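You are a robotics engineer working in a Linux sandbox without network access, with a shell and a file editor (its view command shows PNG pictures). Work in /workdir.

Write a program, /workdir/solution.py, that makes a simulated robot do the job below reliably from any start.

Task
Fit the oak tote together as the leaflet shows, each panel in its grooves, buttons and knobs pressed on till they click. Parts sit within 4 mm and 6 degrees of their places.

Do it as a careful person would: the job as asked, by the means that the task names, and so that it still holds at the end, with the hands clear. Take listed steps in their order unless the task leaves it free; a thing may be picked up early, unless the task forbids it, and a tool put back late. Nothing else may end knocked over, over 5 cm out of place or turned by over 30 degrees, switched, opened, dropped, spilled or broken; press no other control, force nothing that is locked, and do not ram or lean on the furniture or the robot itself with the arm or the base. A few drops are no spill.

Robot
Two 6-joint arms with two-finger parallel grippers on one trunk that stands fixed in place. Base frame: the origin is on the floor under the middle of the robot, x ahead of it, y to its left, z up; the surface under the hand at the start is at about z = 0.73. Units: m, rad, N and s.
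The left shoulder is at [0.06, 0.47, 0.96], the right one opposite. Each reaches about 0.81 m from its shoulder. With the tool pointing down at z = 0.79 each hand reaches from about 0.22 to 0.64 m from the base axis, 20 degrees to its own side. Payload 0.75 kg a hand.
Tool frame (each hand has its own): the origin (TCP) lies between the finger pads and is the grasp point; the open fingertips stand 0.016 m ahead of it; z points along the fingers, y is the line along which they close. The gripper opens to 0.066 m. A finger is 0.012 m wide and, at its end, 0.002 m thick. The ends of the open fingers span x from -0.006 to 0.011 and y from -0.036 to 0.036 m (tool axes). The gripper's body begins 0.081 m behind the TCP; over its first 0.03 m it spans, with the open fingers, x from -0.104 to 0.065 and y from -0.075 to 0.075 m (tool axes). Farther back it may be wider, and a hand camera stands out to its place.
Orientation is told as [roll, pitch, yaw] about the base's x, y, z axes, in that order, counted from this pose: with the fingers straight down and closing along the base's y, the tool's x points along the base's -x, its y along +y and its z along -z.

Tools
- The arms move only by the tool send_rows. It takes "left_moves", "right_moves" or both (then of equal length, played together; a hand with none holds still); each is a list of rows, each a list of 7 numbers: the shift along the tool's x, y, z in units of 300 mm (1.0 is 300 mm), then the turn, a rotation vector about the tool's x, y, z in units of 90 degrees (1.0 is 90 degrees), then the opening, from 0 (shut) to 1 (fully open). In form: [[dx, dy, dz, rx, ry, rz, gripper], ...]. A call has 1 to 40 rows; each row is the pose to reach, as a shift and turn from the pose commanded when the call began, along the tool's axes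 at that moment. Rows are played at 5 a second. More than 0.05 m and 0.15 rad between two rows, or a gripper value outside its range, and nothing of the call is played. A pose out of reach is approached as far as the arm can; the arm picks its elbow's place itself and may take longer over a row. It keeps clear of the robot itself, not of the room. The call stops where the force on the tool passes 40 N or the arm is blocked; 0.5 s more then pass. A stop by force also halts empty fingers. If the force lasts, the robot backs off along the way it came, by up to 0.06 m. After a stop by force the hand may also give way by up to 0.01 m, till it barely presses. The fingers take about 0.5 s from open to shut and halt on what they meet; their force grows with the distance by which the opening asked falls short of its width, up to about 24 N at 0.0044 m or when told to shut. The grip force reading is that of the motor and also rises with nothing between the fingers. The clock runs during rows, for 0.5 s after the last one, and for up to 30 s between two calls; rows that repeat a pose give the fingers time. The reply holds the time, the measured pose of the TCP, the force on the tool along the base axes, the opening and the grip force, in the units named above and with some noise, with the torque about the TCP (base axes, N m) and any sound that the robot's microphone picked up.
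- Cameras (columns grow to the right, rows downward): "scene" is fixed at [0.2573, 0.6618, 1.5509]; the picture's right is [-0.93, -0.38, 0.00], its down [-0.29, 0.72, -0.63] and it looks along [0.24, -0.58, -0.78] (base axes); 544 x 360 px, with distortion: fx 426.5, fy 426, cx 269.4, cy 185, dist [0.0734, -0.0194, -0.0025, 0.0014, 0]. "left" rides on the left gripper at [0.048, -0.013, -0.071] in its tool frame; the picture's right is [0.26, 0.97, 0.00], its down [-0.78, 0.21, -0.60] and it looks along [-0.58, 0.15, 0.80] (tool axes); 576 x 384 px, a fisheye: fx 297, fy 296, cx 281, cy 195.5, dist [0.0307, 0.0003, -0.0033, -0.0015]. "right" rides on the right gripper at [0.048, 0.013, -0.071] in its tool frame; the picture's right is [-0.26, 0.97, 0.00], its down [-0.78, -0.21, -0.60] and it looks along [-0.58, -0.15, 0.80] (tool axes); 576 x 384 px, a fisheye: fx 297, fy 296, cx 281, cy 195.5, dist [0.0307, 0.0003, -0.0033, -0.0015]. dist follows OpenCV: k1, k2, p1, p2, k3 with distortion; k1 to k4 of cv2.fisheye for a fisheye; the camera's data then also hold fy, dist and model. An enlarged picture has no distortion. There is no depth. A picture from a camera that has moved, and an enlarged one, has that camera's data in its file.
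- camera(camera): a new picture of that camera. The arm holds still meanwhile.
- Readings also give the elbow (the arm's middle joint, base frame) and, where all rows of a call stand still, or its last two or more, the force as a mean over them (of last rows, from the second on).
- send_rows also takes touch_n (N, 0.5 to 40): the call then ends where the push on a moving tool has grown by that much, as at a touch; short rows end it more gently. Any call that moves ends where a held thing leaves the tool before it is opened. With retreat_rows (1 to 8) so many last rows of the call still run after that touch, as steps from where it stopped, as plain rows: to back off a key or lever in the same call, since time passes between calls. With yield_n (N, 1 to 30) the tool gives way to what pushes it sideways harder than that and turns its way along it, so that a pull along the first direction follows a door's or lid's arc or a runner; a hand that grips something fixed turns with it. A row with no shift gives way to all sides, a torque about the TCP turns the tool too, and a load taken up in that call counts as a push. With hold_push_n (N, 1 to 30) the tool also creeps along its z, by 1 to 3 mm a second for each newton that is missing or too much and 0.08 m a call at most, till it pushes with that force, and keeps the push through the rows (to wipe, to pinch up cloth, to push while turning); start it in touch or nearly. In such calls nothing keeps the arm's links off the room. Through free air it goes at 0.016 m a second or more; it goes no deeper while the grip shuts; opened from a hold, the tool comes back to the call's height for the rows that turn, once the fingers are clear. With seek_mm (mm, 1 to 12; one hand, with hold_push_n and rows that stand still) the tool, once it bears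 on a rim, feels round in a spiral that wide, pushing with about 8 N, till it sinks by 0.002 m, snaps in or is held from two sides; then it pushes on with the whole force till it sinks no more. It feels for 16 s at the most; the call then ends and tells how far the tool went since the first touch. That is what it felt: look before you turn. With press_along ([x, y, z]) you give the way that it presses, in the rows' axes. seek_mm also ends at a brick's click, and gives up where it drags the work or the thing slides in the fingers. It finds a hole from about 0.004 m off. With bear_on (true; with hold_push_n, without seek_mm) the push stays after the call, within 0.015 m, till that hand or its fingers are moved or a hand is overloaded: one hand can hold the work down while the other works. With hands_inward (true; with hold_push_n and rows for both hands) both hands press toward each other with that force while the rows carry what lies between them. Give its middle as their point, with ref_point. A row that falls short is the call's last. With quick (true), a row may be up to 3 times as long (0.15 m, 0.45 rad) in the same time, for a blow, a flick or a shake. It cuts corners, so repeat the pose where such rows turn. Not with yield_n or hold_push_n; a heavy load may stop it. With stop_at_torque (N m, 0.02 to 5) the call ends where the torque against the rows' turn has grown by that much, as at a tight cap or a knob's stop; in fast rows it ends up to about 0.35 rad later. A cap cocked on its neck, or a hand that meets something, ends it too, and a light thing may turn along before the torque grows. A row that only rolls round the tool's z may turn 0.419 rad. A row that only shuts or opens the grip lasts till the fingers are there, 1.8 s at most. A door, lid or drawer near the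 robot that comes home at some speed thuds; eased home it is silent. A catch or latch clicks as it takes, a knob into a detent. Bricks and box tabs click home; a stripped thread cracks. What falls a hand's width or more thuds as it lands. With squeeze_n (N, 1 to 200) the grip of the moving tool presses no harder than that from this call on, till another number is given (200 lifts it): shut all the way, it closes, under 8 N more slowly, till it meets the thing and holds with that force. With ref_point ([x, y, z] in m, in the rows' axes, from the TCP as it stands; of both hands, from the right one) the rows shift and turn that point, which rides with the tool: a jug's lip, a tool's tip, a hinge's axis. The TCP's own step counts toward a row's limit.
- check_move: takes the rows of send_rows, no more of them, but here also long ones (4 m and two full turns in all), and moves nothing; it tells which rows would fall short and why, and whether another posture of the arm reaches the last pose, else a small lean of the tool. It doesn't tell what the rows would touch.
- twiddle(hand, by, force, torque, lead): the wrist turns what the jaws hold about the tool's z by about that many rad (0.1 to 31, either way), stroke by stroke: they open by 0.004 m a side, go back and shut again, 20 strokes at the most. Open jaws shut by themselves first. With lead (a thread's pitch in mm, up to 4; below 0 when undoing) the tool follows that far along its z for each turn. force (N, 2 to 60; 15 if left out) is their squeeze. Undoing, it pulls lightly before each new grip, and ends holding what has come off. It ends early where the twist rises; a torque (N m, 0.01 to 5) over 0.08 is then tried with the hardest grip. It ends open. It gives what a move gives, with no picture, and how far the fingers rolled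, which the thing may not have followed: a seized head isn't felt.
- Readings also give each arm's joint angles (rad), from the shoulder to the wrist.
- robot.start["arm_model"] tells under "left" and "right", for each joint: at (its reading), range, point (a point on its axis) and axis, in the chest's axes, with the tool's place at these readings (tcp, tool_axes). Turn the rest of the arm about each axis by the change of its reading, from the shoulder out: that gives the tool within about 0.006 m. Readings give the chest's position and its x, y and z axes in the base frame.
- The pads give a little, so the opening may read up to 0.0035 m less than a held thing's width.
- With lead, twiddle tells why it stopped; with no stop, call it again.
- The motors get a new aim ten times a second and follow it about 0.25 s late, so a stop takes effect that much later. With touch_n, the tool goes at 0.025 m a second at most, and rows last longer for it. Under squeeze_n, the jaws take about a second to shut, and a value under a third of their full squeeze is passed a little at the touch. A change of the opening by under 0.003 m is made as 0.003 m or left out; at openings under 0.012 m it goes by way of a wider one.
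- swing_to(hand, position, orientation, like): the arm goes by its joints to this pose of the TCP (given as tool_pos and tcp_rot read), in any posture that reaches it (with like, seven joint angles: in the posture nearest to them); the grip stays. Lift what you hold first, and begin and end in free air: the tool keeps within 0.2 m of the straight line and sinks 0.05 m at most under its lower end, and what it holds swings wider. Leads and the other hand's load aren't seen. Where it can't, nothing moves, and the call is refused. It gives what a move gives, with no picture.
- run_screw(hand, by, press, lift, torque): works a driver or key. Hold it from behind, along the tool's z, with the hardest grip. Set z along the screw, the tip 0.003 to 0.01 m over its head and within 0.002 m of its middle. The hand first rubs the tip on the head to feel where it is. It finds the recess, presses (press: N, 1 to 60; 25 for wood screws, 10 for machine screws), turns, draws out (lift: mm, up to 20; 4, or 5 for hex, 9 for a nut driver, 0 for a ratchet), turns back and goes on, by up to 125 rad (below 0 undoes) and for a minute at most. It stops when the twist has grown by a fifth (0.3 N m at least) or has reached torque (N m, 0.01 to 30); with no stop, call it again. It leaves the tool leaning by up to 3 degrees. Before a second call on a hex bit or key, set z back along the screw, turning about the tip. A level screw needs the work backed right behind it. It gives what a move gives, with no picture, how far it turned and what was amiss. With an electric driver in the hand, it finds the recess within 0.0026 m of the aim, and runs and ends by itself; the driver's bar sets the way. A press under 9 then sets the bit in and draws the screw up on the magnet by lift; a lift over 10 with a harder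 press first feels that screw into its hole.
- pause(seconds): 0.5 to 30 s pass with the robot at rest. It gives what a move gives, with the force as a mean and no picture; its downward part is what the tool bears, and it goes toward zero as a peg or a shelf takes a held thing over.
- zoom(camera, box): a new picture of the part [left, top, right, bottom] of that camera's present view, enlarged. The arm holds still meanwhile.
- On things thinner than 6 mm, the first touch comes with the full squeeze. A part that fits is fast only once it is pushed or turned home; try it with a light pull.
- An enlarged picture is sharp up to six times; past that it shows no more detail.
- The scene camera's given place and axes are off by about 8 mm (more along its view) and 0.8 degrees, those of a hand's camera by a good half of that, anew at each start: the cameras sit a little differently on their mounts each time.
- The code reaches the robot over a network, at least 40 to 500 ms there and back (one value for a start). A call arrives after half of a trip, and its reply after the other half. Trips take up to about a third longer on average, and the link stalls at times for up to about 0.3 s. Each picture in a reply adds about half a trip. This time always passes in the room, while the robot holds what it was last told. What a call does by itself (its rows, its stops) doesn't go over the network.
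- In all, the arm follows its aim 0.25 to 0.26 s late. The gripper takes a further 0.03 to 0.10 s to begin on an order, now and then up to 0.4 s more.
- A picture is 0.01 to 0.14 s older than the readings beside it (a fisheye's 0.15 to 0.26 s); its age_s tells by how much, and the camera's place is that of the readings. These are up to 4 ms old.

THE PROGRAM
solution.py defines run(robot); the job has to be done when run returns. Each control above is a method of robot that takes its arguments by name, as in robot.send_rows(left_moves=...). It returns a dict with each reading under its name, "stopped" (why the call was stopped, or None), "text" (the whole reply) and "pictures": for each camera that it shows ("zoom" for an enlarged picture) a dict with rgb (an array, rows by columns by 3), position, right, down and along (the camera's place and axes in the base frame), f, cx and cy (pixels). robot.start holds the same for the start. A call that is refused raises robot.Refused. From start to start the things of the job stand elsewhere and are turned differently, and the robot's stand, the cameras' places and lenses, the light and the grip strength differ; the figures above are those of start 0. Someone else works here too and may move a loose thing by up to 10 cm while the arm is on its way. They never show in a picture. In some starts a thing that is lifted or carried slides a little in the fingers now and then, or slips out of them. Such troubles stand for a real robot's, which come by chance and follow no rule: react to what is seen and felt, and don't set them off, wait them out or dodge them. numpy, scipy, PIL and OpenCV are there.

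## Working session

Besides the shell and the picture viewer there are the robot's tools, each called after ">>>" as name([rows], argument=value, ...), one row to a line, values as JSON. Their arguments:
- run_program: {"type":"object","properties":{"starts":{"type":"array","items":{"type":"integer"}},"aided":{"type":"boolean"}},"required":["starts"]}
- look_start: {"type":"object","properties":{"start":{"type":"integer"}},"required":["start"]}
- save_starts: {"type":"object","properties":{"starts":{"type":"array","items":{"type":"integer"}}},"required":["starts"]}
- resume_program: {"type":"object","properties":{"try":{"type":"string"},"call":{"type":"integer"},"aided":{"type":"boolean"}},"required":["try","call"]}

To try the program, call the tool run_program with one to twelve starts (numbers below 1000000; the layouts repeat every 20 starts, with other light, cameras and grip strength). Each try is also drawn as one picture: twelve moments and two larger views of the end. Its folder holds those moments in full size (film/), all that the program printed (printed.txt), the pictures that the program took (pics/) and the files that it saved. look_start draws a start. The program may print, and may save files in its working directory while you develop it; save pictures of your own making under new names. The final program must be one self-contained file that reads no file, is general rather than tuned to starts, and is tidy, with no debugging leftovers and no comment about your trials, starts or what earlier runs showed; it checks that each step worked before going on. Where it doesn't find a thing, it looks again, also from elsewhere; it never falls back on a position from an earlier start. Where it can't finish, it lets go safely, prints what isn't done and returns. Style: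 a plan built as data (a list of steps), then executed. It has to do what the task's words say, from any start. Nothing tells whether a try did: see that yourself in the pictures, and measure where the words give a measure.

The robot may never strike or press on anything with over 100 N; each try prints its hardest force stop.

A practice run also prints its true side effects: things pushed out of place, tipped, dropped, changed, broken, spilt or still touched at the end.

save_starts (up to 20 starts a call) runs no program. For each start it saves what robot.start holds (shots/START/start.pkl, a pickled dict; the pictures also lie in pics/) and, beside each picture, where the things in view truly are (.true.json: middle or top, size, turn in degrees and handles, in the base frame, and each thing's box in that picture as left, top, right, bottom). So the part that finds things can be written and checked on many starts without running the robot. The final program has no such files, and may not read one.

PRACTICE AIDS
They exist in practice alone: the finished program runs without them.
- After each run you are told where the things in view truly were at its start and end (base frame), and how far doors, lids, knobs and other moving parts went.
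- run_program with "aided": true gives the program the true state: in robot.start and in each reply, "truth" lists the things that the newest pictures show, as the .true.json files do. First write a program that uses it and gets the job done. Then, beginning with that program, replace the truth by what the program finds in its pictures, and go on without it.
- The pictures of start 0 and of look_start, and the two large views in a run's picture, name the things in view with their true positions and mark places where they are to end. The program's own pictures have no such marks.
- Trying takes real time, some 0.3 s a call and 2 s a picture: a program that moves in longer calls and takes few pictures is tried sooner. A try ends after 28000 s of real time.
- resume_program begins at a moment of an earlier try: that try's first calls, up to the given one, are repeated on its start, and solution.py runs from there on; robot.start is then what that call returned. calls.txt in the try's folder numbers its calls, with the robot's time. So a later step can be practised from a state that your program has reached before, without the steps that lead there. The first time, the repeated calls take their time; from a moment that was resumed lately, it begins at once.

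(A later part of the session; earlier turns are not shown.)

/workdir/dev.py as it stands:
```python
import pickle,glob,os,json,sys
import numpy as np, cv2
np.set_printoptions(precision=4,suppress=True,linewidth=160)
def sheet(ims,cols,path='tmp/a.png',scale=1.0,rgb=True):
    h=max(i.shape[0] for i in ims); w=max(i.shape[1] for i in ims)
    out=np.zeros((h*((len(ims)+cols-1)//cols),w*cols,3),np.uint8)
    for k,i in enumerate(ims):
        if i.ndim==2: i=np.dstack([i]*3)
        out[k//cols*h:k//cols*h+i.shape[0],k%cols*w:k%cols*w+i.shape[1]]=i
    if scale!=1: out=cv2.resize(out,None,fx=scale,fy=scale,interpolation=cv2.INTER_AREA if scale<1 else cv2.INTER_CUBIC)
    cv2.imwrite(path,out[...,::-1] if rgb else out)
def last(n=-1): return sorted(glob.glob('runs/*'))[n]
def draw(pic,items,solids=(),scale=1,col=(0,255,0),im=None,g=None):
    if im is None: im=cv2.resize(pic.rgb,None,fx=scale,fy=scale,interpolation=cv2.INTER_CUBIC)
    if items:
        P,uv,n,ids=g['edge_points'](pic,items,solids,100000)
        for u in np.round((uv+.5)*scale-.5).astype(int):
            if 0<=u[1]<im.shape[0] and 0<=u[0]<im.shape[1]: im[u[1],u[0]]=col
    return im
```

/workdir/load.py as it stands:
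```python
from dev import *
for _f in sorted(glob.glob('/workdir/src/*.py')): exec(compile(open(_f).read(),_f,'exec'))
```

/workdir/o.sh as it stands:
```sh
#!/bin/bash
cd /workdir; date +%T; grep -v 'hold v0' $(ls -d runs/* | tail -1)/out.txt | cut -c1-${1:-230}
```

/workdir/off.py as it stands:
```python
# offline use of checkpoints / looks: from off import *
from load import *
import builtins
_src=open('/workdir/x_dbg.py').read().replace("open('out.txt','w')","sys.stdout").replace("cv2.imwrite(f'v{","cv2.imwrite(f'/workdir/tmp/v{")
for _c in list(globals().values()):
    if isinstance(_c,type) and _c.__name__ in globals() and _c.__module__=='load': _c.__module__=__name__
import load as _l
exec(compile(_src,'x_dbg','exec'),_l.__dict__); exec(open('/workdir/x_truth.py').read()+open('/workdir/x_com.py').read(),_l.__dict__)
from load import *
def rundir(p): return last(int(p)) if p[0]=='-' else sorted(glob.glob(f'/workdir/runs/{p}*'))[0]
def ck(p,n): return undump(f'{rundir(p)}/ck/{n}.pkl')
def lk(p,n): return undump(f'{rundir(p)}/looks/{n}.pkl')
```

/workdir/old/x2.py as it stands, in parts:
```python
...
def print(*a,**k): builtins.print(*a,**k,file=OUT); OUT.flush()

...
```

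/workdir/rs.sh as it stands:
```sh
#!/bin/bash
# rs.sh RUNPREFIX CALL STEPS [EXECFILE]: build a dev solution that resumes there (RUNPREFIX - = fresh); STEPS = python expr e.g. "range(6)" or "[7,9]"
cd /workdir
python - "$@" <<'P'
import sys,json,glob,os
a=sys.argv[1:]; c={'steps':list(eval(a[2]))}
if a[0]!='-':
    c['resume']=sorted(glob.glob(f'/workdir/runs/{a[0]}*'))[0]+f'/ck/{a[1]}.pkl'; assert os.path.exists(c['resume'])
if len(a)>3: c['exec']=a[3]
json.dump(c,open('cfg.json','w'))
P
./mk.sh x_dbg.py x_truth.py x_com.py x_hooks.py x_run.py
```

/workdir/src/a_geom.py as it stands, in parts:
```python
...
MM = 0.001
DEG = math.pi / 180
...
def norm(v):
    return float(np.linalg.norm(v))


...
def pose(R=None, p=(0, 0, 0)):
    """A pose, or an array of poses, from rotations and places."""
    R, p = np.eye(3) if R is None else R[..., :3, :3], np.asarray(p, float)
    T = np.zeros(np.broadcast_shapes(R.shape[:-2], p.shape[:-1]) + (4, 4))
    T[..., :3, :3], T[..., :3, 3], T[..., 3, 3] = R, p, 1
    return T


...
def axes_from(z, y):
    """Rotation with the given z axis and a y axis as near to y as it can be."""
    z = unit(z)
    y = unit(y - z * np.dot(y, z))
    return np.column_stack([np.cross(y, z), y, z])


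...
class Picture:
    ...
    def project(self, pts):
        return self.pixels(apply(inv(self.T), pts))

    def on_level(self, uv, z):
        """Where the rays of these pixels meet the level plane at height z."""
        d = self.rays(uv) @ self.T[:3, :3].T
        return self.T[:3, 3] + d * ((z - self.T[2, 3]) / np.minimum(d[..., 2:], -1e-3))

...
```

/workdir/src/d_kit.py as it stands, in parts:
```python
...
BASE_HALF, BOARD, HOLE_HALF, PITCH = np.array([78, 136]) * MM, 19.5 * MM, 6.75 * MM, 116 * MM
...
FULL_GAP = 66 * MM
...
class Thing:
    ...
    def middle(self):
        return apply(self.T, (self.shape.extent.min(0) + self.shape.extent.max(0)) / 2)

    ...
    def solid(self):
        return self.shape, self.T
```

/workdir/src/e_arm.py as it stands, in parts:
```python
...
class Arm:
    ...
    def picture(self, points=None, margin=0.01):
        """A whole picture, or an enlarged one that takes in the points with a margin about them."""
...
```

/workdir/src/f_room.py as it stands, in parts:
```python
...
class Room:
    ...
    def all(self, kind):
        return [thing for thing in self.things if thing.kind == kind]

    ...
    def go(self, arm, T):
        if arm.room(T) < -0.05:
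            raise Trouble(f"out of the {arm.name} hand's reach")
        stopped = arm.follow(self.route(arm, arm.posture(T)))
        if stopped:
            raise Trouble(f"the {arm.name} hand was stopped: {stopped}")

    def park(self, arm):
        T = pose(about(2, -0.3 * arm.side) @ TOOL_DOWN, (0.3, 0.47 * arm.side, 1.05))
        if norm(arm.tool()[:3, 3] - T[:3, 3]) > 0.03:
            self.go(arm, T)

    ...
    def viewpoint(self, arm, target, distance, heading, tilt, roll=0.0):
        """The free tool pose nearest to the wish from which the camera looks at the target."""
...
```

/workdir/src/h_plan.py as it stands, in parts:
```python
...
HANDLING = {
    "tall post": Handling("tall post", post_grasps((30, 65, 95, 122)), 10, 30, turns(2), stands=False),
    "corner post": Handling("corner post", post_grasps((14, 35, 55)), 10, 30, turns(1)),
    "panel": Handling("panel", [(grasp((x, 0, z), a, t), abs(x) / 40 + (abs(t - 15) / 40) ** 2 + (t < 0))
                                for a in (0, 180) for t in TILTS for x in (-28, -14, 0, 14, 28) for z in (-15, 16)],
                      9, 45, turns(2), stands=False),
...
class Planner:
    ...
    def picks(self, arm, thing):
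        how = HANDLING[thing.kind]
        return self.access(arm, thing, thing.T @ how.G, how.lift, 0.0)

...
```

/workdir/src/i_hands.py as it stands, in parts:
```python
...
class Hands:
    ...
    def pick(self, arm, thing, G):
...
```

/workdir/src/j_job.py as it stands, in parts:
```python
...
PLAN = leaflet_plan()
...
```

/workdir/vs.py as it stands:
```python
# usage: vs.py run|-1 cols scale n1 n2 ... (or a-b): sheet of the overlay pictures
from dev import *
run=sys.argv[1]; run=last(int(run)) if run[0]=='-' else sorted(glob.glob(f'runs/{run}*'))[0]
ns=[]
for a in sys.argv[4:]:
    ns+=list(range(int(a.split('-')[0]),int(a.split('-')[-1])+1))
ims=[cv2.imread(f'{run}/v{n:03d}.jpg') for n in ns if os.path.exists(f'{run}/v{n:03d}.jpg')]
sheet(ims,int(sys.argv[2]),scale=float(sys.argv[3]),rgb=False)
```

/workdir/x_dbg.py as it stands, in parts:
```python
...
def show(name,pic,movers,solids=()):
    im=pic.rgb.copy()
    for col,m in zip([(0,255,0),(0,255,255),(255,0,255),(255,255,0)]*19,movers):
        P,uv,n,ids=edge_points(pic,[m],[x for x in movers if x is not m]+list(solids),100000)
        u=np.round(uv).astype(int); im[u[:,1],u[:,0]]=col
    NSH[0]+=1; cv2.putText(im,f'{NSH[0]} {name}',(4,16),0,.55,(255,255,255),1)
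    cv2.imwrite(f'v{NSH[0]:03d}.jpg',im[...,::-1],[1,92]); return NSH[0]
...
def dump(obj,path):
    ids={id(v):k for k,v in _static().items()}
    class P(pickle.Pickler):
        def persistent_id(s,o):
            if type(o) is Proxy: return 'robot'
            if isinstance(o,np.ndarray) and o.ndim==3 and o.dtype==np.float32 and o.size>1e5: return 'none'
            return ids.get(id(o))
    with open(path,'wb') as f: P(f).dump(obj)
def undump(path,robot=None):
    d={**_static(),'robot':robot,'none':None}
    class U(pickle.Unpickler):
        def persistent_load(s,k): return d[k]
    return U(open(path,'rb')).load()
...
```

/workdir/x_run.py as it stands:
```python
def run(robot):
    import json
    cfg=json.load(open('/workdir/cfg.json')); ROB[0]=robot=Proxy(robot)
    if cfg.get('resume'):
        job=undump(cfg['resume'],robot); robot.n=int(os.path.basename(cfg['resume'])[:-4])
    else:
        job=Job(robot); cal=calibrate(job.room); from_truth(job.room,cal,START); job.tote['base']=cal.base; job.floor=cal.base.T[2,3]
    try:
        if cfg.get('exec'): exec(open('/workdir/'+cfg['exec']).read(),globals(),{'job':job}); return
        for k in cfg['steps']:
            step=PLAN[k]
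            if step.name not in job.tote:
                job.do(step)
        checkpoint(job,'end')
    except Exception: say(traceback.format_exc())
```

>>> resume_program(try="017_start0", call=197)

```text
start 0: the program ran to its end; ended at 724 s after 122 calls; force stops 0; side effects: none; picture: runs/018_start0/film.png
truly, at the start (base frame, m): corner post middle [0.591, 0.397, 0.787], turned -169.0 degrees; corner post middle [0.593, 0.229, 0.787], turned 108.0 degrees; corner post middle [0.356, 0.16, 0.787], turned -177.0 degrees; corner post middle [0.533, 0.177, 0.787], turned -68.0 degrees; tall post middle [0.52, 0.225, 0.835], turned -90.0 degrees; tall post middle [0.52, 0.291, 0.835], turned -90.0 degrees; ply panel middle [0.335, -0.23, 0.778], turned -90.0 degrees; ply panel middle [0.381, -0.23, 0.778], turned -90.0 degrees; ply panel middle [0.427, -0.23, 0.778], turned -90.0 degrees; ply panel middle [0.473, -0.23, 0.778], turned -90.0 degrees; ply panel middle [0.519, -0.23, 0.778], turned -90.0 degrees; ply panel middle [0.565, -0.23, 0.778], turned -90.0 degrees; carrying bar middle [0.307, -0.034, 0.749], turned 59.0 degrees; red button middle [0.274, 0.323, 0.746], turned -153.0 degrees; red button middle [0.631, 0.167, 0.748], turned -100.0 degrees; red button middle [0.379, 0.342, 0.748], turned -111.0 degrees
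truly, at the end (base frame, m): corner post middle [0.537, 0.126, 0.791], turned -180.0 degrees; corner post middle [0.421, -0.106, 0.791], turned 0.0 degrees; corner post middle [0.538, -0.106, 0.791], turned 90.0 degrees; corner post middle [0.422, 0.126, 0.791], turned -89.0 degrees; tall post middle [0.421, 0.01, 0.835], turned -90.0 degrees; tall post middle [0.538, 0.01, 0.835], turned -92.0 degrees; ply panel middle [0.479, -0.106, 0.794], turned -1.0 degrees; ply panel middle [0.421, -0.049, 0.794], turned 90.0 degrees; ply panel middle [0.427, -0.23, 0.778], turned -90.0 degrees; ply panel middle [0.538, -0.049, 0.794], turned 91.0 degrees; ply panel middle [0.519, -0.23, 0.778], turned -90.0 degrees; ply panel middle [0.565, -0.23, 0.778], turned -90.0 degrees; carrying bar middle [0.307, -0.034, 0.749], turned 59.0 degrees; red button middle [0.273, 0.323, 0.745], turned -153.0 degrees; red button middle [0.631, 0.167, 0.748], turned -100.0 degrees; red button middle [0.379, 0.342, 0.748], turned -111.0 degrees
```

```bash
cd /workdir && ./o.sh
```

```text
00:41:19
[197 t0 cpu1] CHECKPOINT near right panel
[197 t0 cpu3] pick right panel [ 380. -229.  779.] p[ 0.  0. 16.] az0 t25
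  see v1 [ 0.1  1.   1.4  0.5  0.1 -0.1] 0.48/17
  hold v2 [-0.2  0.   1.4 -0.5 -0.3  0.2] 0.47/13 gap 4.9
[204 t470 cpu4] CHECKPOINT near right panel
[204 t470 cpu4] fit right p[ 0. -2. 18.] az88 t24
  look v[3, 4] miss [ 1.9  1.9 10.5] [ 0.8  0.6 79.4] rot [ 0.6 -0.3 -0.8] scores [61 47  0 42 59 59 67 58] tote [ 0.  -0.7  0.3] w [ 0.6 -0.4  0.5] F[1.9, 1.9, 3.1] gap 4.9
  edged 2 [-0.1  0.3  3. ] [-1.3  0.6 71.4] rot [0.3 0.  0.2] F[3.1, 2.3, -1.0] gap 4.9
  plunged 1 [ 1.5 -0.6 -6.1] [ 0.3 -0.4 63.6] F[-9.3, -9.2, -2.8] gap 4.9
  look v[5, 6] miss [ 1.2 -0.1 -5.4] [-0.  -0.4 64.5] rot [-0.5 -0.9 -0.3] scores [62 49 59 42 59 58 66 68] tote [ 0.  -0.3  0.2] w [ 0.6 -0.8  0.4] F[-9.3, -9.2, -2.8] gap 4.9
  look v[7, 8] miss [  0.    0.2 -56.8] [-1.1  0.8 11.7] rot [ 0.2 -0.1  0.4] scores [57 57 31 43 59 57 65 51] tote [0.  0.2 0.8] w [-0.1 -0.1 -0.2] F[1.5, 0.3, 3.1] gap 4.9
  edged 2 [  1.   -0.4 -66.1] [-0.2  0.3  2.1] rot [0.3 0.1 0.4] F[-3.3, -3.3, -1.5] gap 4.9
  plunged 2 [  3.8  -2.5 -75.9] [ 2.7 -1.5 -6.6] F[-2.5, -3.3, 2.3] gap 4.9
  look v[9, 10] miss [ -0.2  -1.4 -74.4] [-0.5 -0.3 -7.7] rot [0.1 0.7 0.7] scores [61 50 36 48 68 55 57 57] tote [-0.1  0.7  0.9] w [-0.1 -0.4  0.1] F[-2.5, -3.3, 2.3] gap 4.9
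  seated 1 [-1.1 -0.4  1.5] [-1.4 -0.2  0.3] F[0.3, 1.2, 4.0] gap 4.9
  let go at [420.4 -47.  796.9] 796.9 [0.2 0.1] F[0.3, 1.2, 4.0] gap 4.9
[229 t521 cpu6] CHECKPOINT right end panel
[229 t521 cpu7] pick right panel [ 334. -229.  779.] p[ 0.  0. 16.] az0 t15
  see v11 [-0.1  0.3  0.4 -0.1 -0.   0. ] 0.45/16
  hold v12 [-0.1  0.   0.6 -0.4  0.5  0.2] 0.37/10 gap 4.9
[236 t540 cpu7] CHECKPOINT right end panel
[236 t540 cpu7] fit right p[ 0.  0. 16.] az-1 t16
  look v[13, 14] miss [ 0.3 -0.2 12.1] [ 0.9 -0.6 12.5] rot [0.2 0.2 0.3] scores [66 66 48 49 50 63 59 49] tote [-0.2  0.   0.4] w [ 0.3 -0.4  0.7] F[-0.2, 1.0, 3.2] gap 4.9
  edged 5 [0.2 0.1 1.7] [0.9 0.2 1.8] rot [ 0.1  0.  -0. ] F[4.0, 4.5, 0.9] gap 4.9
  plunged 1 [-1.7 -1.1 -6.5] [-1.1 -1.  -5.1] F[-5.3, -6.1, 1.5] gap 4.9
  look v[15, 16] miss [-1.6 -0.4 -5.4] [-0.5 -0.4 -4.5] rot [-0.5  0.5  0. ] scores [68 62 38 49 50 59 64 66] tote [ 0.2 -0.1  0.4] w [ 0.1 -0.2  1. ] F[-5.3, -6.1, 1.5] gap 4.9
  seated 2 [-1.4 -0.2 -1.1] [-0.4  0.2 -1.2] F[-0.1, -0.8, 3.9] gap 4.9
  let go at [ 478.  -105.3  794.4] 794.3 [0.  0.1] F[-0.1, -0.8, 3.9] gap 4.9
[256 t584 cpu8] CHECKPOINT far right panel
[256 t584 cpu8] pick right panel [ 472. -229.  779.] p[-14.   0.  16.] az180 t35
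  see v17 [ 0.3  0.6  0.6  0.1  0.1 -0.2] 0.43/16
  hold v18 [ 0.3 -0.2  1.3  0.3 -0.2 -0. ] 0.49/15 gap 4.9
[263 t600 cpu9] CHECKPOINT far right panel
[263 t600 cpu9] hand over from right p[-28.   0. -15.] az0 t140 at [360. -13. 996.]
  see v19 [-1.2 -0.8  0.2 -0.1  0.2  0.7] 0.57/19
  let go at [358.9 -13.4 997.9] 997.7 [72.  76.6] F[2.4, 2.2, 2.1] gap 4.9
  hold v20 [-0.7 -0.3 -0.4 -0.2  0.5 -0.1] 0.60/15 gap 4.9
[273 t628 cpu9] CHECKPOINT far right panel
[273 t628 cpu9] hand over from left p[14.  0. 16.] az0 t35 at [302. -94. 910.]
  see v21 [-1.   1.6 -3.6  0.3  0.4 -0. ] 0.49/18
  let go at [299.4 -94.2 905. ] 908.5 [ 29.9 102.1] F[-1.8, 4.9, 1.4] gap 4.9
  hold v22 [ 1.  -0.3 -1.9 -0.2  0.7 -0.4] 0.41/13 gap 4.9
[284 t662 cpu10] CHECKPOINT far right panel
[284 t662 cpu10] fit right p[-0. 16. 15.] az90 t36
  look v[23, 24] miss [ 0.6 -0.5  8.9] [ 0.4 -2.7 78.3] rot [-0.2 -0.6 -1.3] scores [50 47  0 46 52 65 64 60] tote [0.  0.4 0.5] w [-1.1 -0.5  0.7] F[15.1, 10.1, 0.4] gap 4.9
  edged 7 [ 2.2 -2.1 -6.8] [ 2.  -2.4 61.2] rot [ 0.2  0.2 -0.2] F[6.6, 4.7, -0.7] gap 4.9
  plunged 1 [  3.   -3.8 -10.3] [ 2.8 -3.4 58.1] F[-12.9, -6.5, -3.4] gap 4.9
  look v[25, 26] miss [ 2.1 -0.3 -9.7] [ 1.7 -3.  58.2] rot [-0.2  0.3 -1.7] scores [39 55 57 48 53 64 63 49] tote [-0.3  0.2  0.7] w [-1.  -0.6  0.6] F[-12.9, -6.5, -3.4] gap 4.9
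  look v[27, 28] miss [  0.1   0.8 -56.3] [-0.1  0.9 11.5] rot [0.3 0.3 0.1] scores [45 53 41 45 44 59 59 49] tote [-0.3 -0.3  0.7] w [-1.3 -0.1  0.6] F[1.3, 1.2, 3.2] gap 4.9
  edged 6 [  0.4  -0.1 -68.2] [ 0.3 -0.   0.6] rot [ 0.3 -0.3  0.1] F[9.7, 6.4, -4.9] gap 4.9
  plunged 2 [  3.3   0.1 -76.2] [ 3.2 -0.  -6.8] F[-14.9, -10.5, 0.2] gap 4.9
  look v[29, 30] miss [  2.6   1.5 -75.7] [ 0.2  0.2 -6.5] rot [ 0.6 -0.8 -0.9] scores [50 63 31 50 41 60 53 69] tote [-0.4 -0.6  0.8] w [-1.3 -0.4  0.9] F[-14.9, -10.5, 0.2] gap 4.9
  seated 2 [0.9 2.8 1.5] [-1.5  1.5  0.7] F[-6.3, -3.6, 4.5] gap 4.9
  let go at [537.3 -47.4 797.2] 797.1 [ 0.2 -0. ] F[-6.3, -3.6, 4.5] gap 4.9
[319 t724 cpu13] CHECKPOINT end
```

View /workdir/runs/018_start0/film.png

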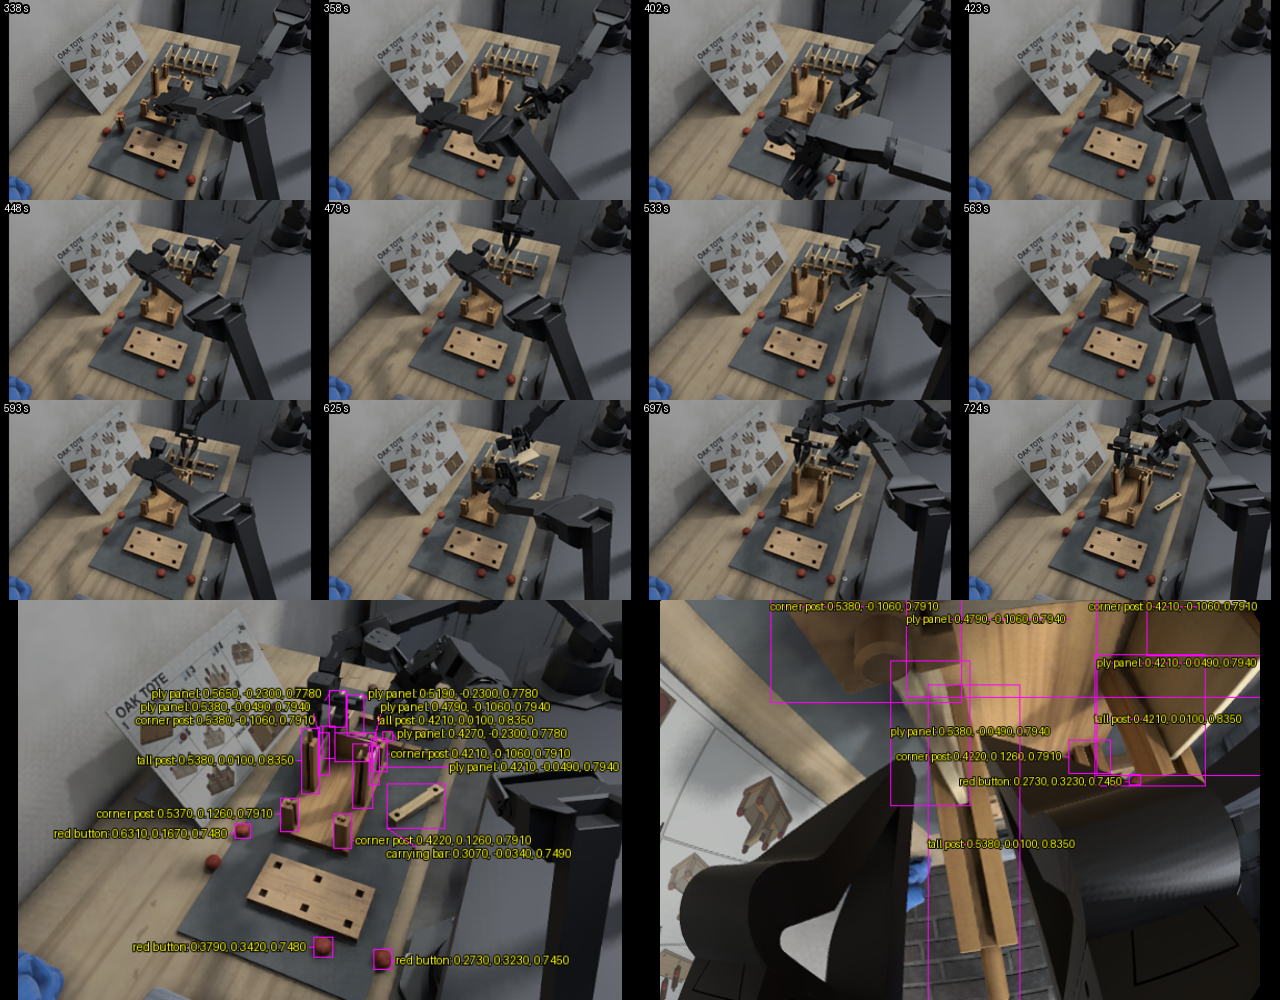

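```bash
cd /workdir && python vs.py -1 3 0.8 13 14 16 23 24 26
```

```text
(no output)
```

View /workdir/tmp/a.png

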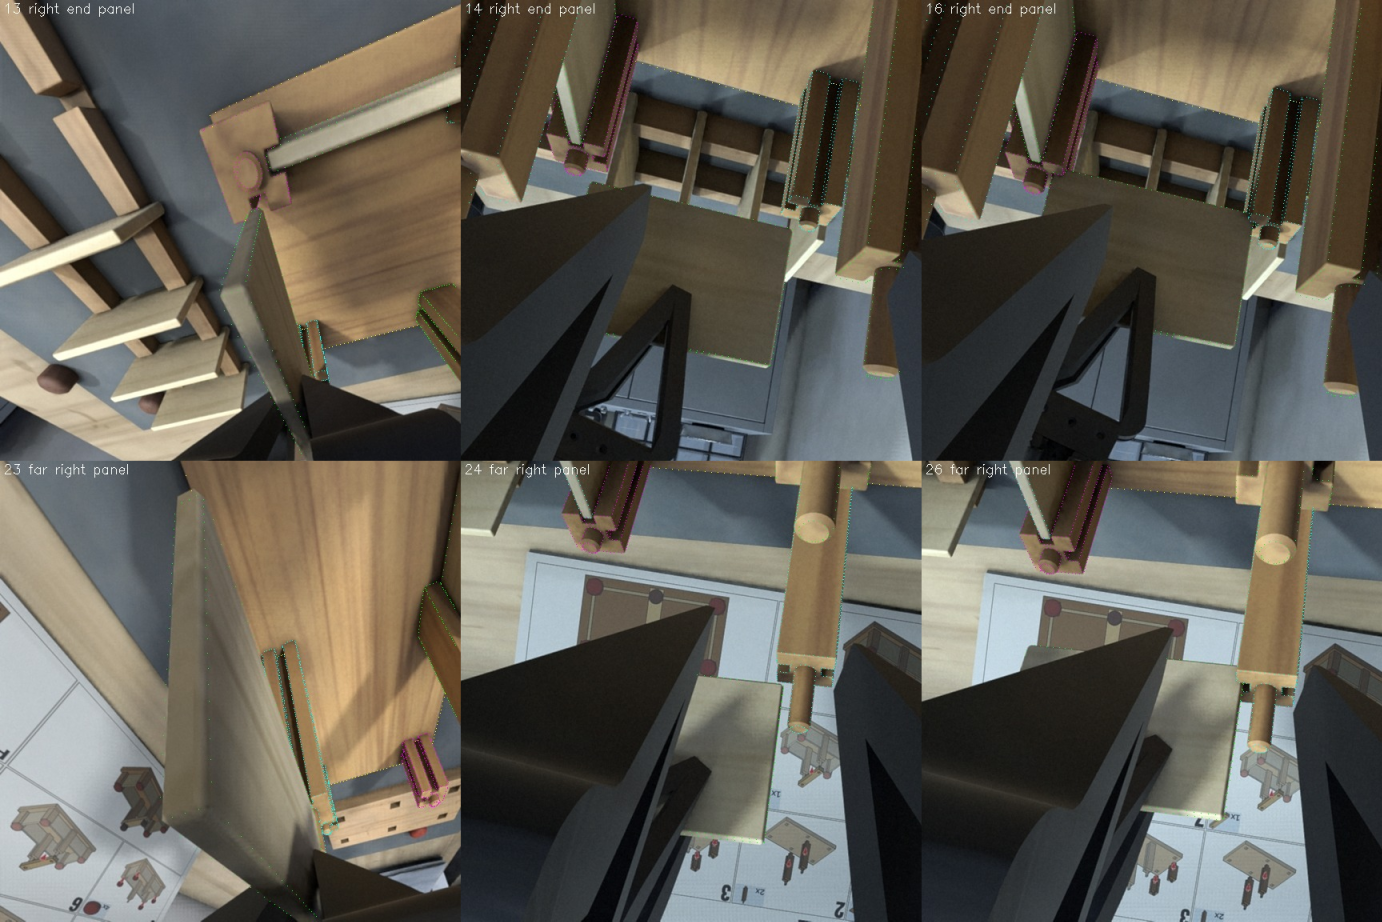

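```bash
cd /workdir
cat > e1.py <<'E'
room=job.room; L,R=room.arms; hands=job.hands
room.park(L)
T=room.viewpoint(R,np.array([.5,-.33,.74]),.25,10*DEG,25*DEG); room.go(R,T); pics=[R.picture(np.array([.5,-.33,.74]),.15)]
b=min(room.all('button'),key=lambda t:norm(t.T[:2,3]-(.379,.342)))
for d,h,t in [(.13,-30,30),(.13,-30,70)]:
    T=room.viewpoint(L,b.middle(),d,h*DEG,t*DEG); room.go(L,T); pics.append(L.picture(b.middle(),.025))
how=HANDLING['button']; c=job.planner.picks(L,b)+how.costs
hands.pick(L,b,how.G[c.argmin()])
room.go(L,pose(axes_from([.3,-1,0],[1,0,0]),(.36,.08,1.0)) if L.room(pose(axes_from([.3,-1,0],[1,0,0]),(.36,.08,1.0)))>0 else pose(axes_from([.3,-1,0],[-1,0,0]),(.36,.08,1.0)))
pics.append(L.picture(b.middle(),.025))
for d,h,t in [(.13,90,60),(.13,60,80),(.13,120,30),(.13,0,20)]:
    T=room.viewpoint(R,b.middle(),d,h*DEG,t*DEG)
    if T is not None:
        room.go(R,T); pics.append(R.picture(b.middle(),.025))
dump((job,pics),'e.pkl')
for p in pics: show('x',p,[b.solid()])
E
./rs.sh 018 319 "[]" e1.py; tail -3 runs/018_start0/calls.txt
```

```text
00:43:40
317 720.3 s send_rows
318 721.6 s send_rows
319 724.1 s send_rows
```

>>> resume_program(try="018_start0", call=319)

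```text
start 0: the program ran to its end; ended at 799 s after 26 calls; force stops 0; side effects: tt button2 is still touched; picture: runs/019_start0/film.png
truly, at the start (base frame, m): corner post middle [0.591, 0.397, 0.787], turned -169.0 degrees; corner post middle [0.593, 0.229, 0.787], turned 108.0 degrees; corner post middle [0.356, 0.16, 0.787], turned -177.0 degrees; corner post middle [0.533, 0.177, 0.787], turned -68.0 degrees; tall post middle [0.52, 0.225, 0.835], turned -90.0 degrees; tall post middle [0.52, 0.291, 0.835], turned -90.0 degrees; ply panel middle [0.335, -0.23, 0.778], turned -90.0 degrees; ply panel middle [0.381, -0.23, 0.778], turned -90.0 degrees; ply panel middle [0.427, -0.23, 0.778], turned -90.0 degrees; ply panel middle [0.473, -0.23, 0.778], turned -90.0 degrees; ply panel middle [0.519, -0.23, 0.778], turned -90.0 degrees; ply panel middle [0.565, -0.23, 0.778], turned -90.0 degrees; carrying bar middle [0.307, -0.034, 0.749], turned 59.0 degrees; red button middle [0.274, 0.323, 0.746], turned -153.0 degrees; red button middle [0.631, 0.167, 0.748], turned -100.0 degrees; red button middle [0.379, 0.342, 0.748], turned -111.0 degrees
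truly, at the end (base frame, m): corner post middle [0.537, 0.126, 0.791], turned -180.0 degrees; corner post middle [0.421, -0.106, 0.791], turned 0.0 degrees; corner post middle [0.538, -0.106, 0.791], turned 90.0 degrees; corner post middle [0.422, 0.126, 0.791], turned -89.0 degrees; tall post middle [0.421, 0.01, 0.835], turned -90.0 degrees; tall post middle [0.538, 0.01, 0.835], turned -92.0 degrees; ply panel middle [0.479, -0.106, 0.794], turned -1.0 degrees; ply panel middle [0.421, -0.049, 0.794], turned 90.0 degrees; ply panel middle [0.427, -0.23, 0.778], turned -90.0 degrees; ply panel middle [0.538, -0.049, 0.794], turned 91.0 degrees; ply panel middle [0.519, -0.23, 0.778], turned -90.0 degrees; ply panel middle [0.565, -0.23, 0.778], turned -90.0 degrees; carrying bar middle [0.307, -0.034, 0.749], turned 59.0 degrees; red button middle [0.273, 0.323, 0.745], turned -153.0 degrees; red button middle [0.631, 0.167, 0.748], turned -100.0 degrees; red button middle [0.362, 0.074, 1.002], turned 17.0 degrees
```

```bash
cd /workdir && ./o.sh; python vs.py -1 4 0.7 3-12
```

```text
00:47:57
[326 t746 cpu1] pick left button [378. 343. 740.] p[ 0.  0. 12.] az0 t0
  see v1 [ 0.2 -0.5  0.6  0.   0.2  0.4] 0.58/13
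  hold v2 [ 2.4 -0.6 -2.6 -0.1 -1.7  0.1] 0.46/11 gap 31.0
```

View /workdir/tmp/a.png

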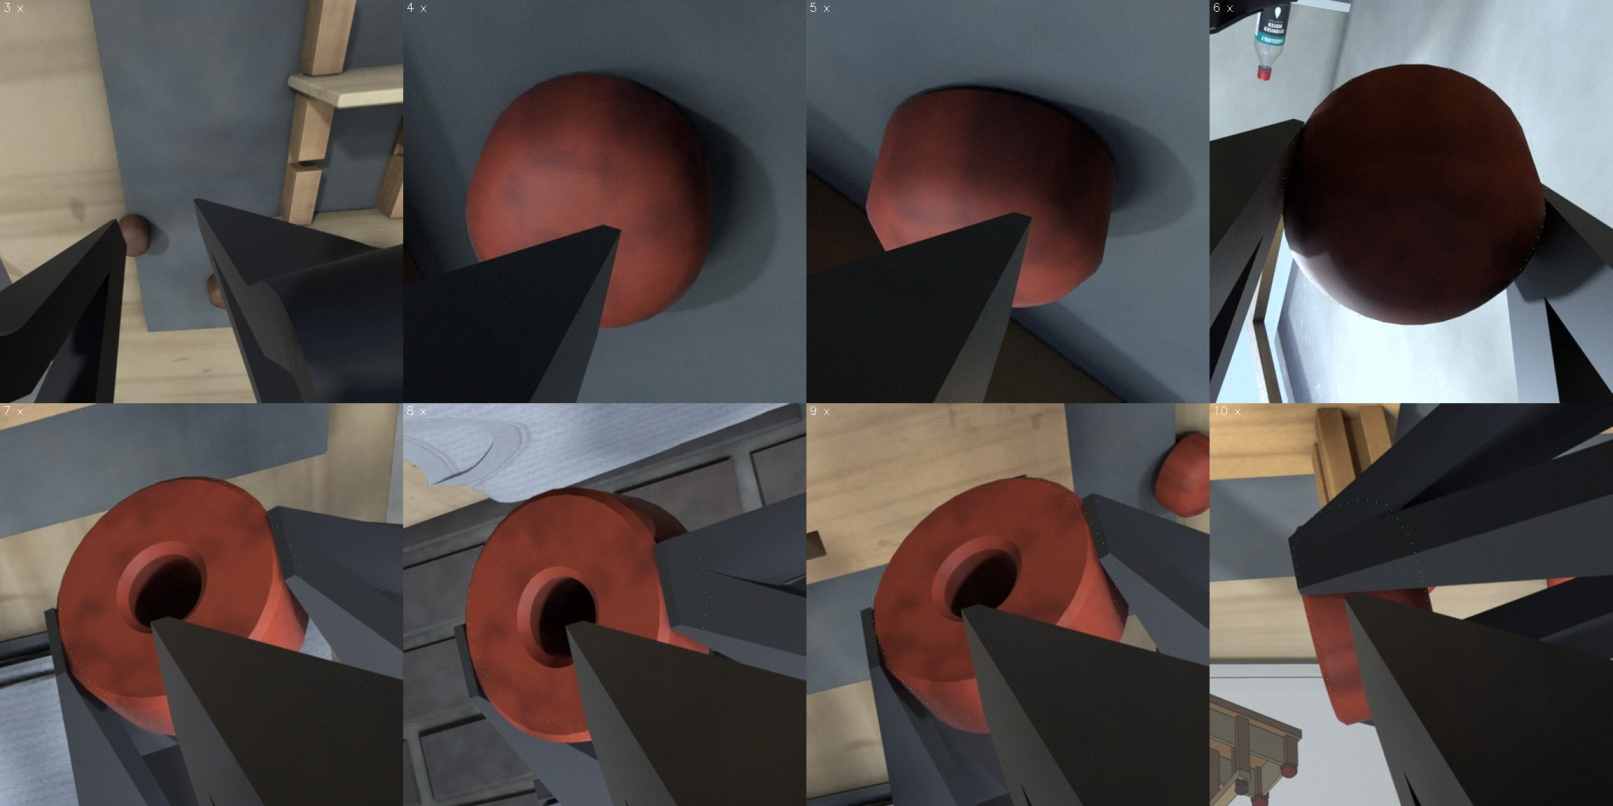

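```bash
cd /workdir && export OMP_NUM_THREADS=1 OPENBLAS_NUM_THREADS=1 && cat > t_b1.py <<'E'
from off import *
job,pics=undump(rundir('019')+'/e.pkl')
p=pics[0]
for uv in [(193,335),(325,415)]: print(p.on_level(uv,.753))
# unproject silhouette of the side view onto the vertical plane through the axis
ims=[]
for k in (1,2,7):
    p=pics[k]; im=np.clip(p.rgb.astype(float)*1.5,0,255).astype(np.uint8); ims.append(im)
    print(p.T[:3,3],p.T[:3,2])
sheet(ims,3)
E
python t_b1.py
```

```text
[ 0.5 -0.4  0.8]
[ 0.6 -0.3  0.8]
[0.3 0.4 0.9] [ 0.6 -0.2 -0.7]
[0.3 0.4 0.8] [ 0.8 -0.6 -0.3]
[0.2 0.  1.1] [ 0.9  0.1 -0.5]
```

View /workdir/tmp/a.png

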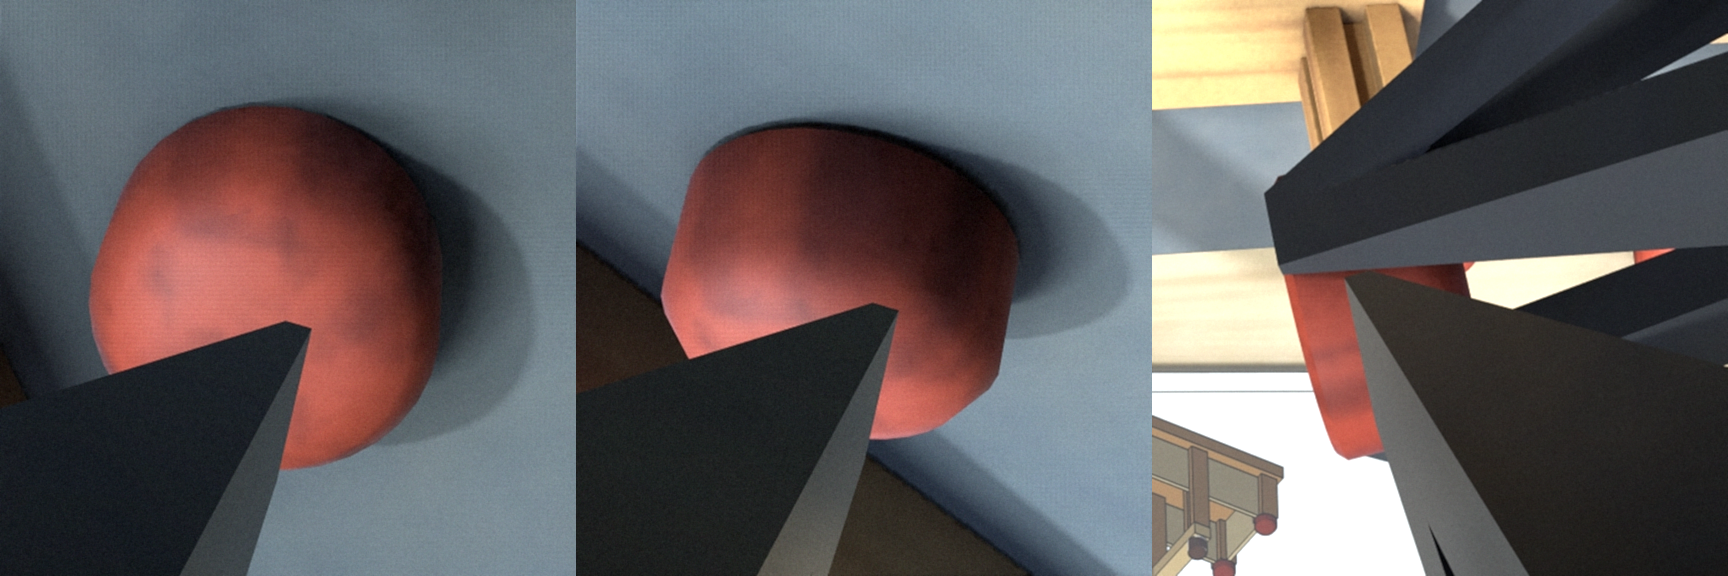

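```bash
cd /workdir && export OMP_NUM_THREADS=1 OPENBLAS_NUM_THREADS=1 && sed -i 's/^PITCHED = 25 \* DEG .*/PITCHED = 13 * DEG   # the angle between the fingers and a line of sight that passes well ahead of them/' src/f_room.py && cat > e1.py <<'E'
room=job.room; L,R=room.arms; hands=job.hands
job0,pics0=undump('/workdir/runs/019_start0/e.pkl')
k=pics0[0].on_level((193,335),.752); pics=[]
R.opening=FULL_GAP
for d,h,t in [(.14,10,10),(.14,10,40),(.14,10,78),(.14,-30,70),(.14,-10,55)]:
    T=room.viewpoint(R,k,d,h*DEG,t*DEG); room.go(R,T); pics.append(R.picture(k,.028))
dump((job,pics,k),'e.pkl')
for p in pics: show('x',p,[])
E
./rs.sh 018 319 "[]" e1.py
```

```text
00:48:33
```

>>> resume_program(try="018_start0", call=319)

```text
start 0: the program ran to its end; ended at 757 s after 11 calls; force stops 0; side effects: none; picture: runs/020_start0/film.png
truly, at the start (base frame, m): corner post middle [0.591, 0.397, 0.787], turned -169.0 degrees; corner post middle [0.593, 0.229, 0.787], turned 108.0 degrees; corner post middle [0.356, 0.16, 0.787], turned -177.0 degrees; corner post middle [0.533, 0.177, 0.787], turned -68.0 degrees; tall post middle [0.52, 0.225, 0.835], turned -90.0 degrees; tall post middle [0.52, 0.291, 0.835], turned -90.0 degrees; ply panel middle [0.335, -0.23, 0.778], turned -90.0 degrees; ply panel middle [0.381, -0.23, 0.778], turned -90.0 degrees; ply panel middle [0.427, -0.23, 0.778], turned -90.0 degrees; ply panel middle [0.473, -0.23, 0.778], turned -90.0 degrees; ply panel middle [0.519, -0.23, 0.778], turned -90.0 degrees; ply panel middle [0.565, -0.23, 0.778], turned -90.0 degrees; carrying bar middle [0.307, -0.034, 0.749], turned 59.0 degrees; red button middle [0.274, 0.323, 0.746], turned -153.0 degrees; red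 button middle [0.631, 0.167, 0.748], turned -100.0 degrees; red button middle [0.379, 0.342, 0.748], turned -111.0 degrees
truly, at the end (base frame, m): corner post middle [0.537, 0.126, 0.791], turned -180.0 degrees; corner post middle [0.421, -0.106, 0.791], turned 0.0 degrees; corner post middle [0.538, -0.106, 0.791], turned 90.0 degrees; corner post middle [0.422, 0.126, 0.791], turned -89.0 degrees; tall post middle [0.421, 0.01, 0.835], turned -90.0 degrees; tall post middle [0.538, 0.01, 0.835], turned -92.0 degrees; ply panel middle [0.479, -0.106, 0.794], turned -1.0 degrees; ply panel middle [0.421, -0.049, 0.794], turned 90.0 degrees; ply panel middle [0.427, -0.23, 0.778], turned -90.0 degrees; ply panel middle [0.538, -0.049, 0.794], turned 91.0 degrees; ply panel middle [0.519, -0.23, 0.778], turned -90.0 degrees; ply panel middle [0.565, -0.23, 0.778], turned -90.0 degrees; carrying bar middle [0.307, -0.034, 0.749], turned 59.0 degrees; red button middle [0.273, 0.323, 0.745], turned -153.0 degrees; red button middle [0.631, 0.167, 0.748], turned -100.0 degrees; red button middle [0.379, 0.342, 0.748], turned -111.0 degrees
```

```bash
cd /workdir && ./o.sh; python vs.py -1 3 0.8 1-6
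```

```text
00:49:10
```

View /workdir/tmp/a.png

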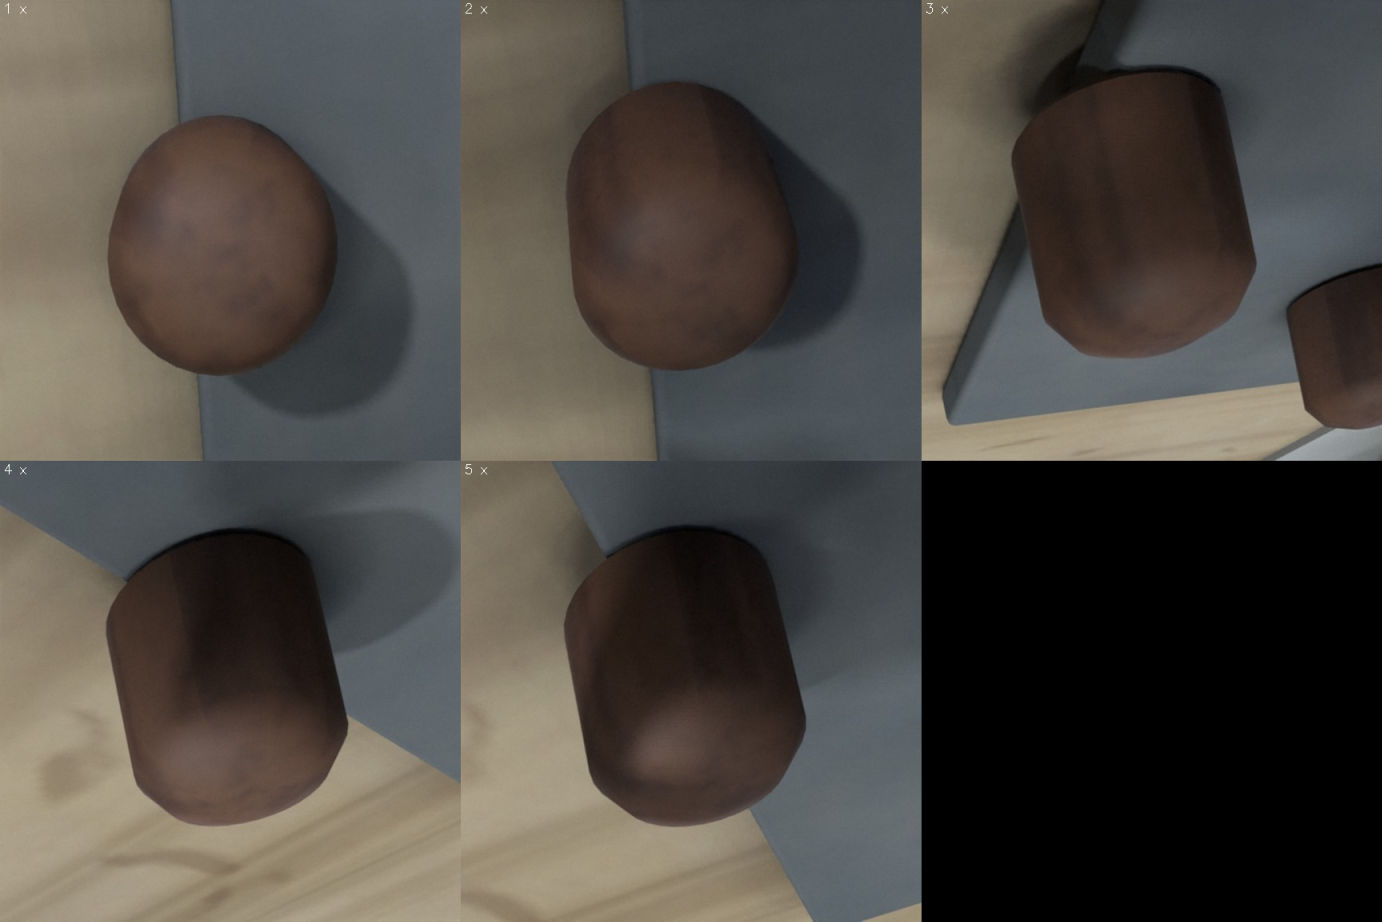

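```bash
cd /workdir && export OMP_NUM_THREADS=1 OPENBLAS_NUM_THREADS=1 && cat > t_b2.py <<'E'
from off import *
np.set_printoptions(precision=2,suppress=True)
from scipy.optimize import least_squares
def contour(p,th):
    v=np.log(cv2.GaussianBlur(p.rgb.astype(np.float32),(0,0),1.2)+8); f=v[...,0]+v[...,2]-2*v[...,1]
    m=(f>th).astype(np.uint8); m=cv2.morphologyEx(m,cv2.MORPH_OPEN,np.ones((7,7),np.uint8))
    n,lab=cv2.connectedComponents(m); cnt=np.bincount(lab[200:380,200:380].ravel(),minlength=n); cnt[0]=0; m=(lab==cnt.argmax()).astype(np.uint8)
    c=max(cv2.findContours(m,cv2.RETR_EXTERNAL,cv2.CHAIN_APPROX_NONE)[0],key=len)[:,0]
    h=cv2.convexHull(c); return np.array([u for u in c[::3] if cv2.pointPolygonTest(h,(float(u[0]),float(u[1])),True)<2.5],float)
def prof(x): r,c0,h1,r2,h2=x[:5]; return np.array([(r-1,0),(r,1),(r,h1),(r2,h2)])*MM
def res(x,pics,cs,z):
    out=[]; a=np.arange(96)*math.pi/48
    sk=np.array([[r*math.cos(t),r*math.sin(t),h] for r,h in prof(x) for t in a])
    for k,(p,c) in enumerate(zip(pics,cs)):
        uv=p.project(sk+np.r_[x[5:7]*MM,z])+x[7+2*k:9+2*k]; e=ConvexHull(uv).equations
        out.append((c@e[:,:2].T+e[:,2]).max(1)); out.append(x[7+2*k:9+2*k]*.5)
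    return np.concatenate(out)
for run,sel,th,x0 in (('020',range(5),.07,[15,1,25,10,30]),('019',(1,2),.35,[16,1,13,11,18])):
    d=undump(rundir(run)+'/e.pkl'); job=d[0]; pics=[d[1][k] for k in sel]
    c0=d[2][:2] if run=='020' else (.378,.343)
    cs=[contour(p,th) for p in pics]; z=job.floor-BOARD
    x=np.r_[x0,np.array(c0)/MM,np.zeros(2*len(pics))]
    r=least_squares(res,x,args=(pics,cs,z),loss='cauchy',f_scale=2,x_scale=1); print(r.x,np.median(np.abs(r.fun)))
    ims=[]
    for k,(p,c) in enumerate(zip(pics,cs)):
        im=np.clip(p.rgb*1.4,0,255).astype(np.uint8); a=np.arange(96)*math.pi/48
        sk=np.array([[q*math.cos(t),q*math.sin(t),h] for q,h in prof(r.x) for t in a]); uv=p.project(sk+np.r_[r.x[5:7]*MM,z])+r.x[7+2*k:9+2*k]
        for u in uv.round().astype(int): im[u[1],u[0]]=(0,255,0)
        for u in c.astype(int): im[u[1],u[0]]=(255,255,0)
        ims.append(im)
    globals()['i'+run]=ims
sheet(i020[1:]+i019,3,scale=.8)
E
python t_b2.py
```

```text
[  13.2    91.87   19.79   10.31   23.82  518.59 -383.32   -2.06    7.9    -5.73    5.2    -5.52    0.18   -0.64   -0.71   -0.11    0.46] 0.625107073883882
[ 15.79 -19.27  12.13  12.93  15.96 378.44 342.99   0.98  -1.99  -5.78   2.42] 0.647500607948416
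```

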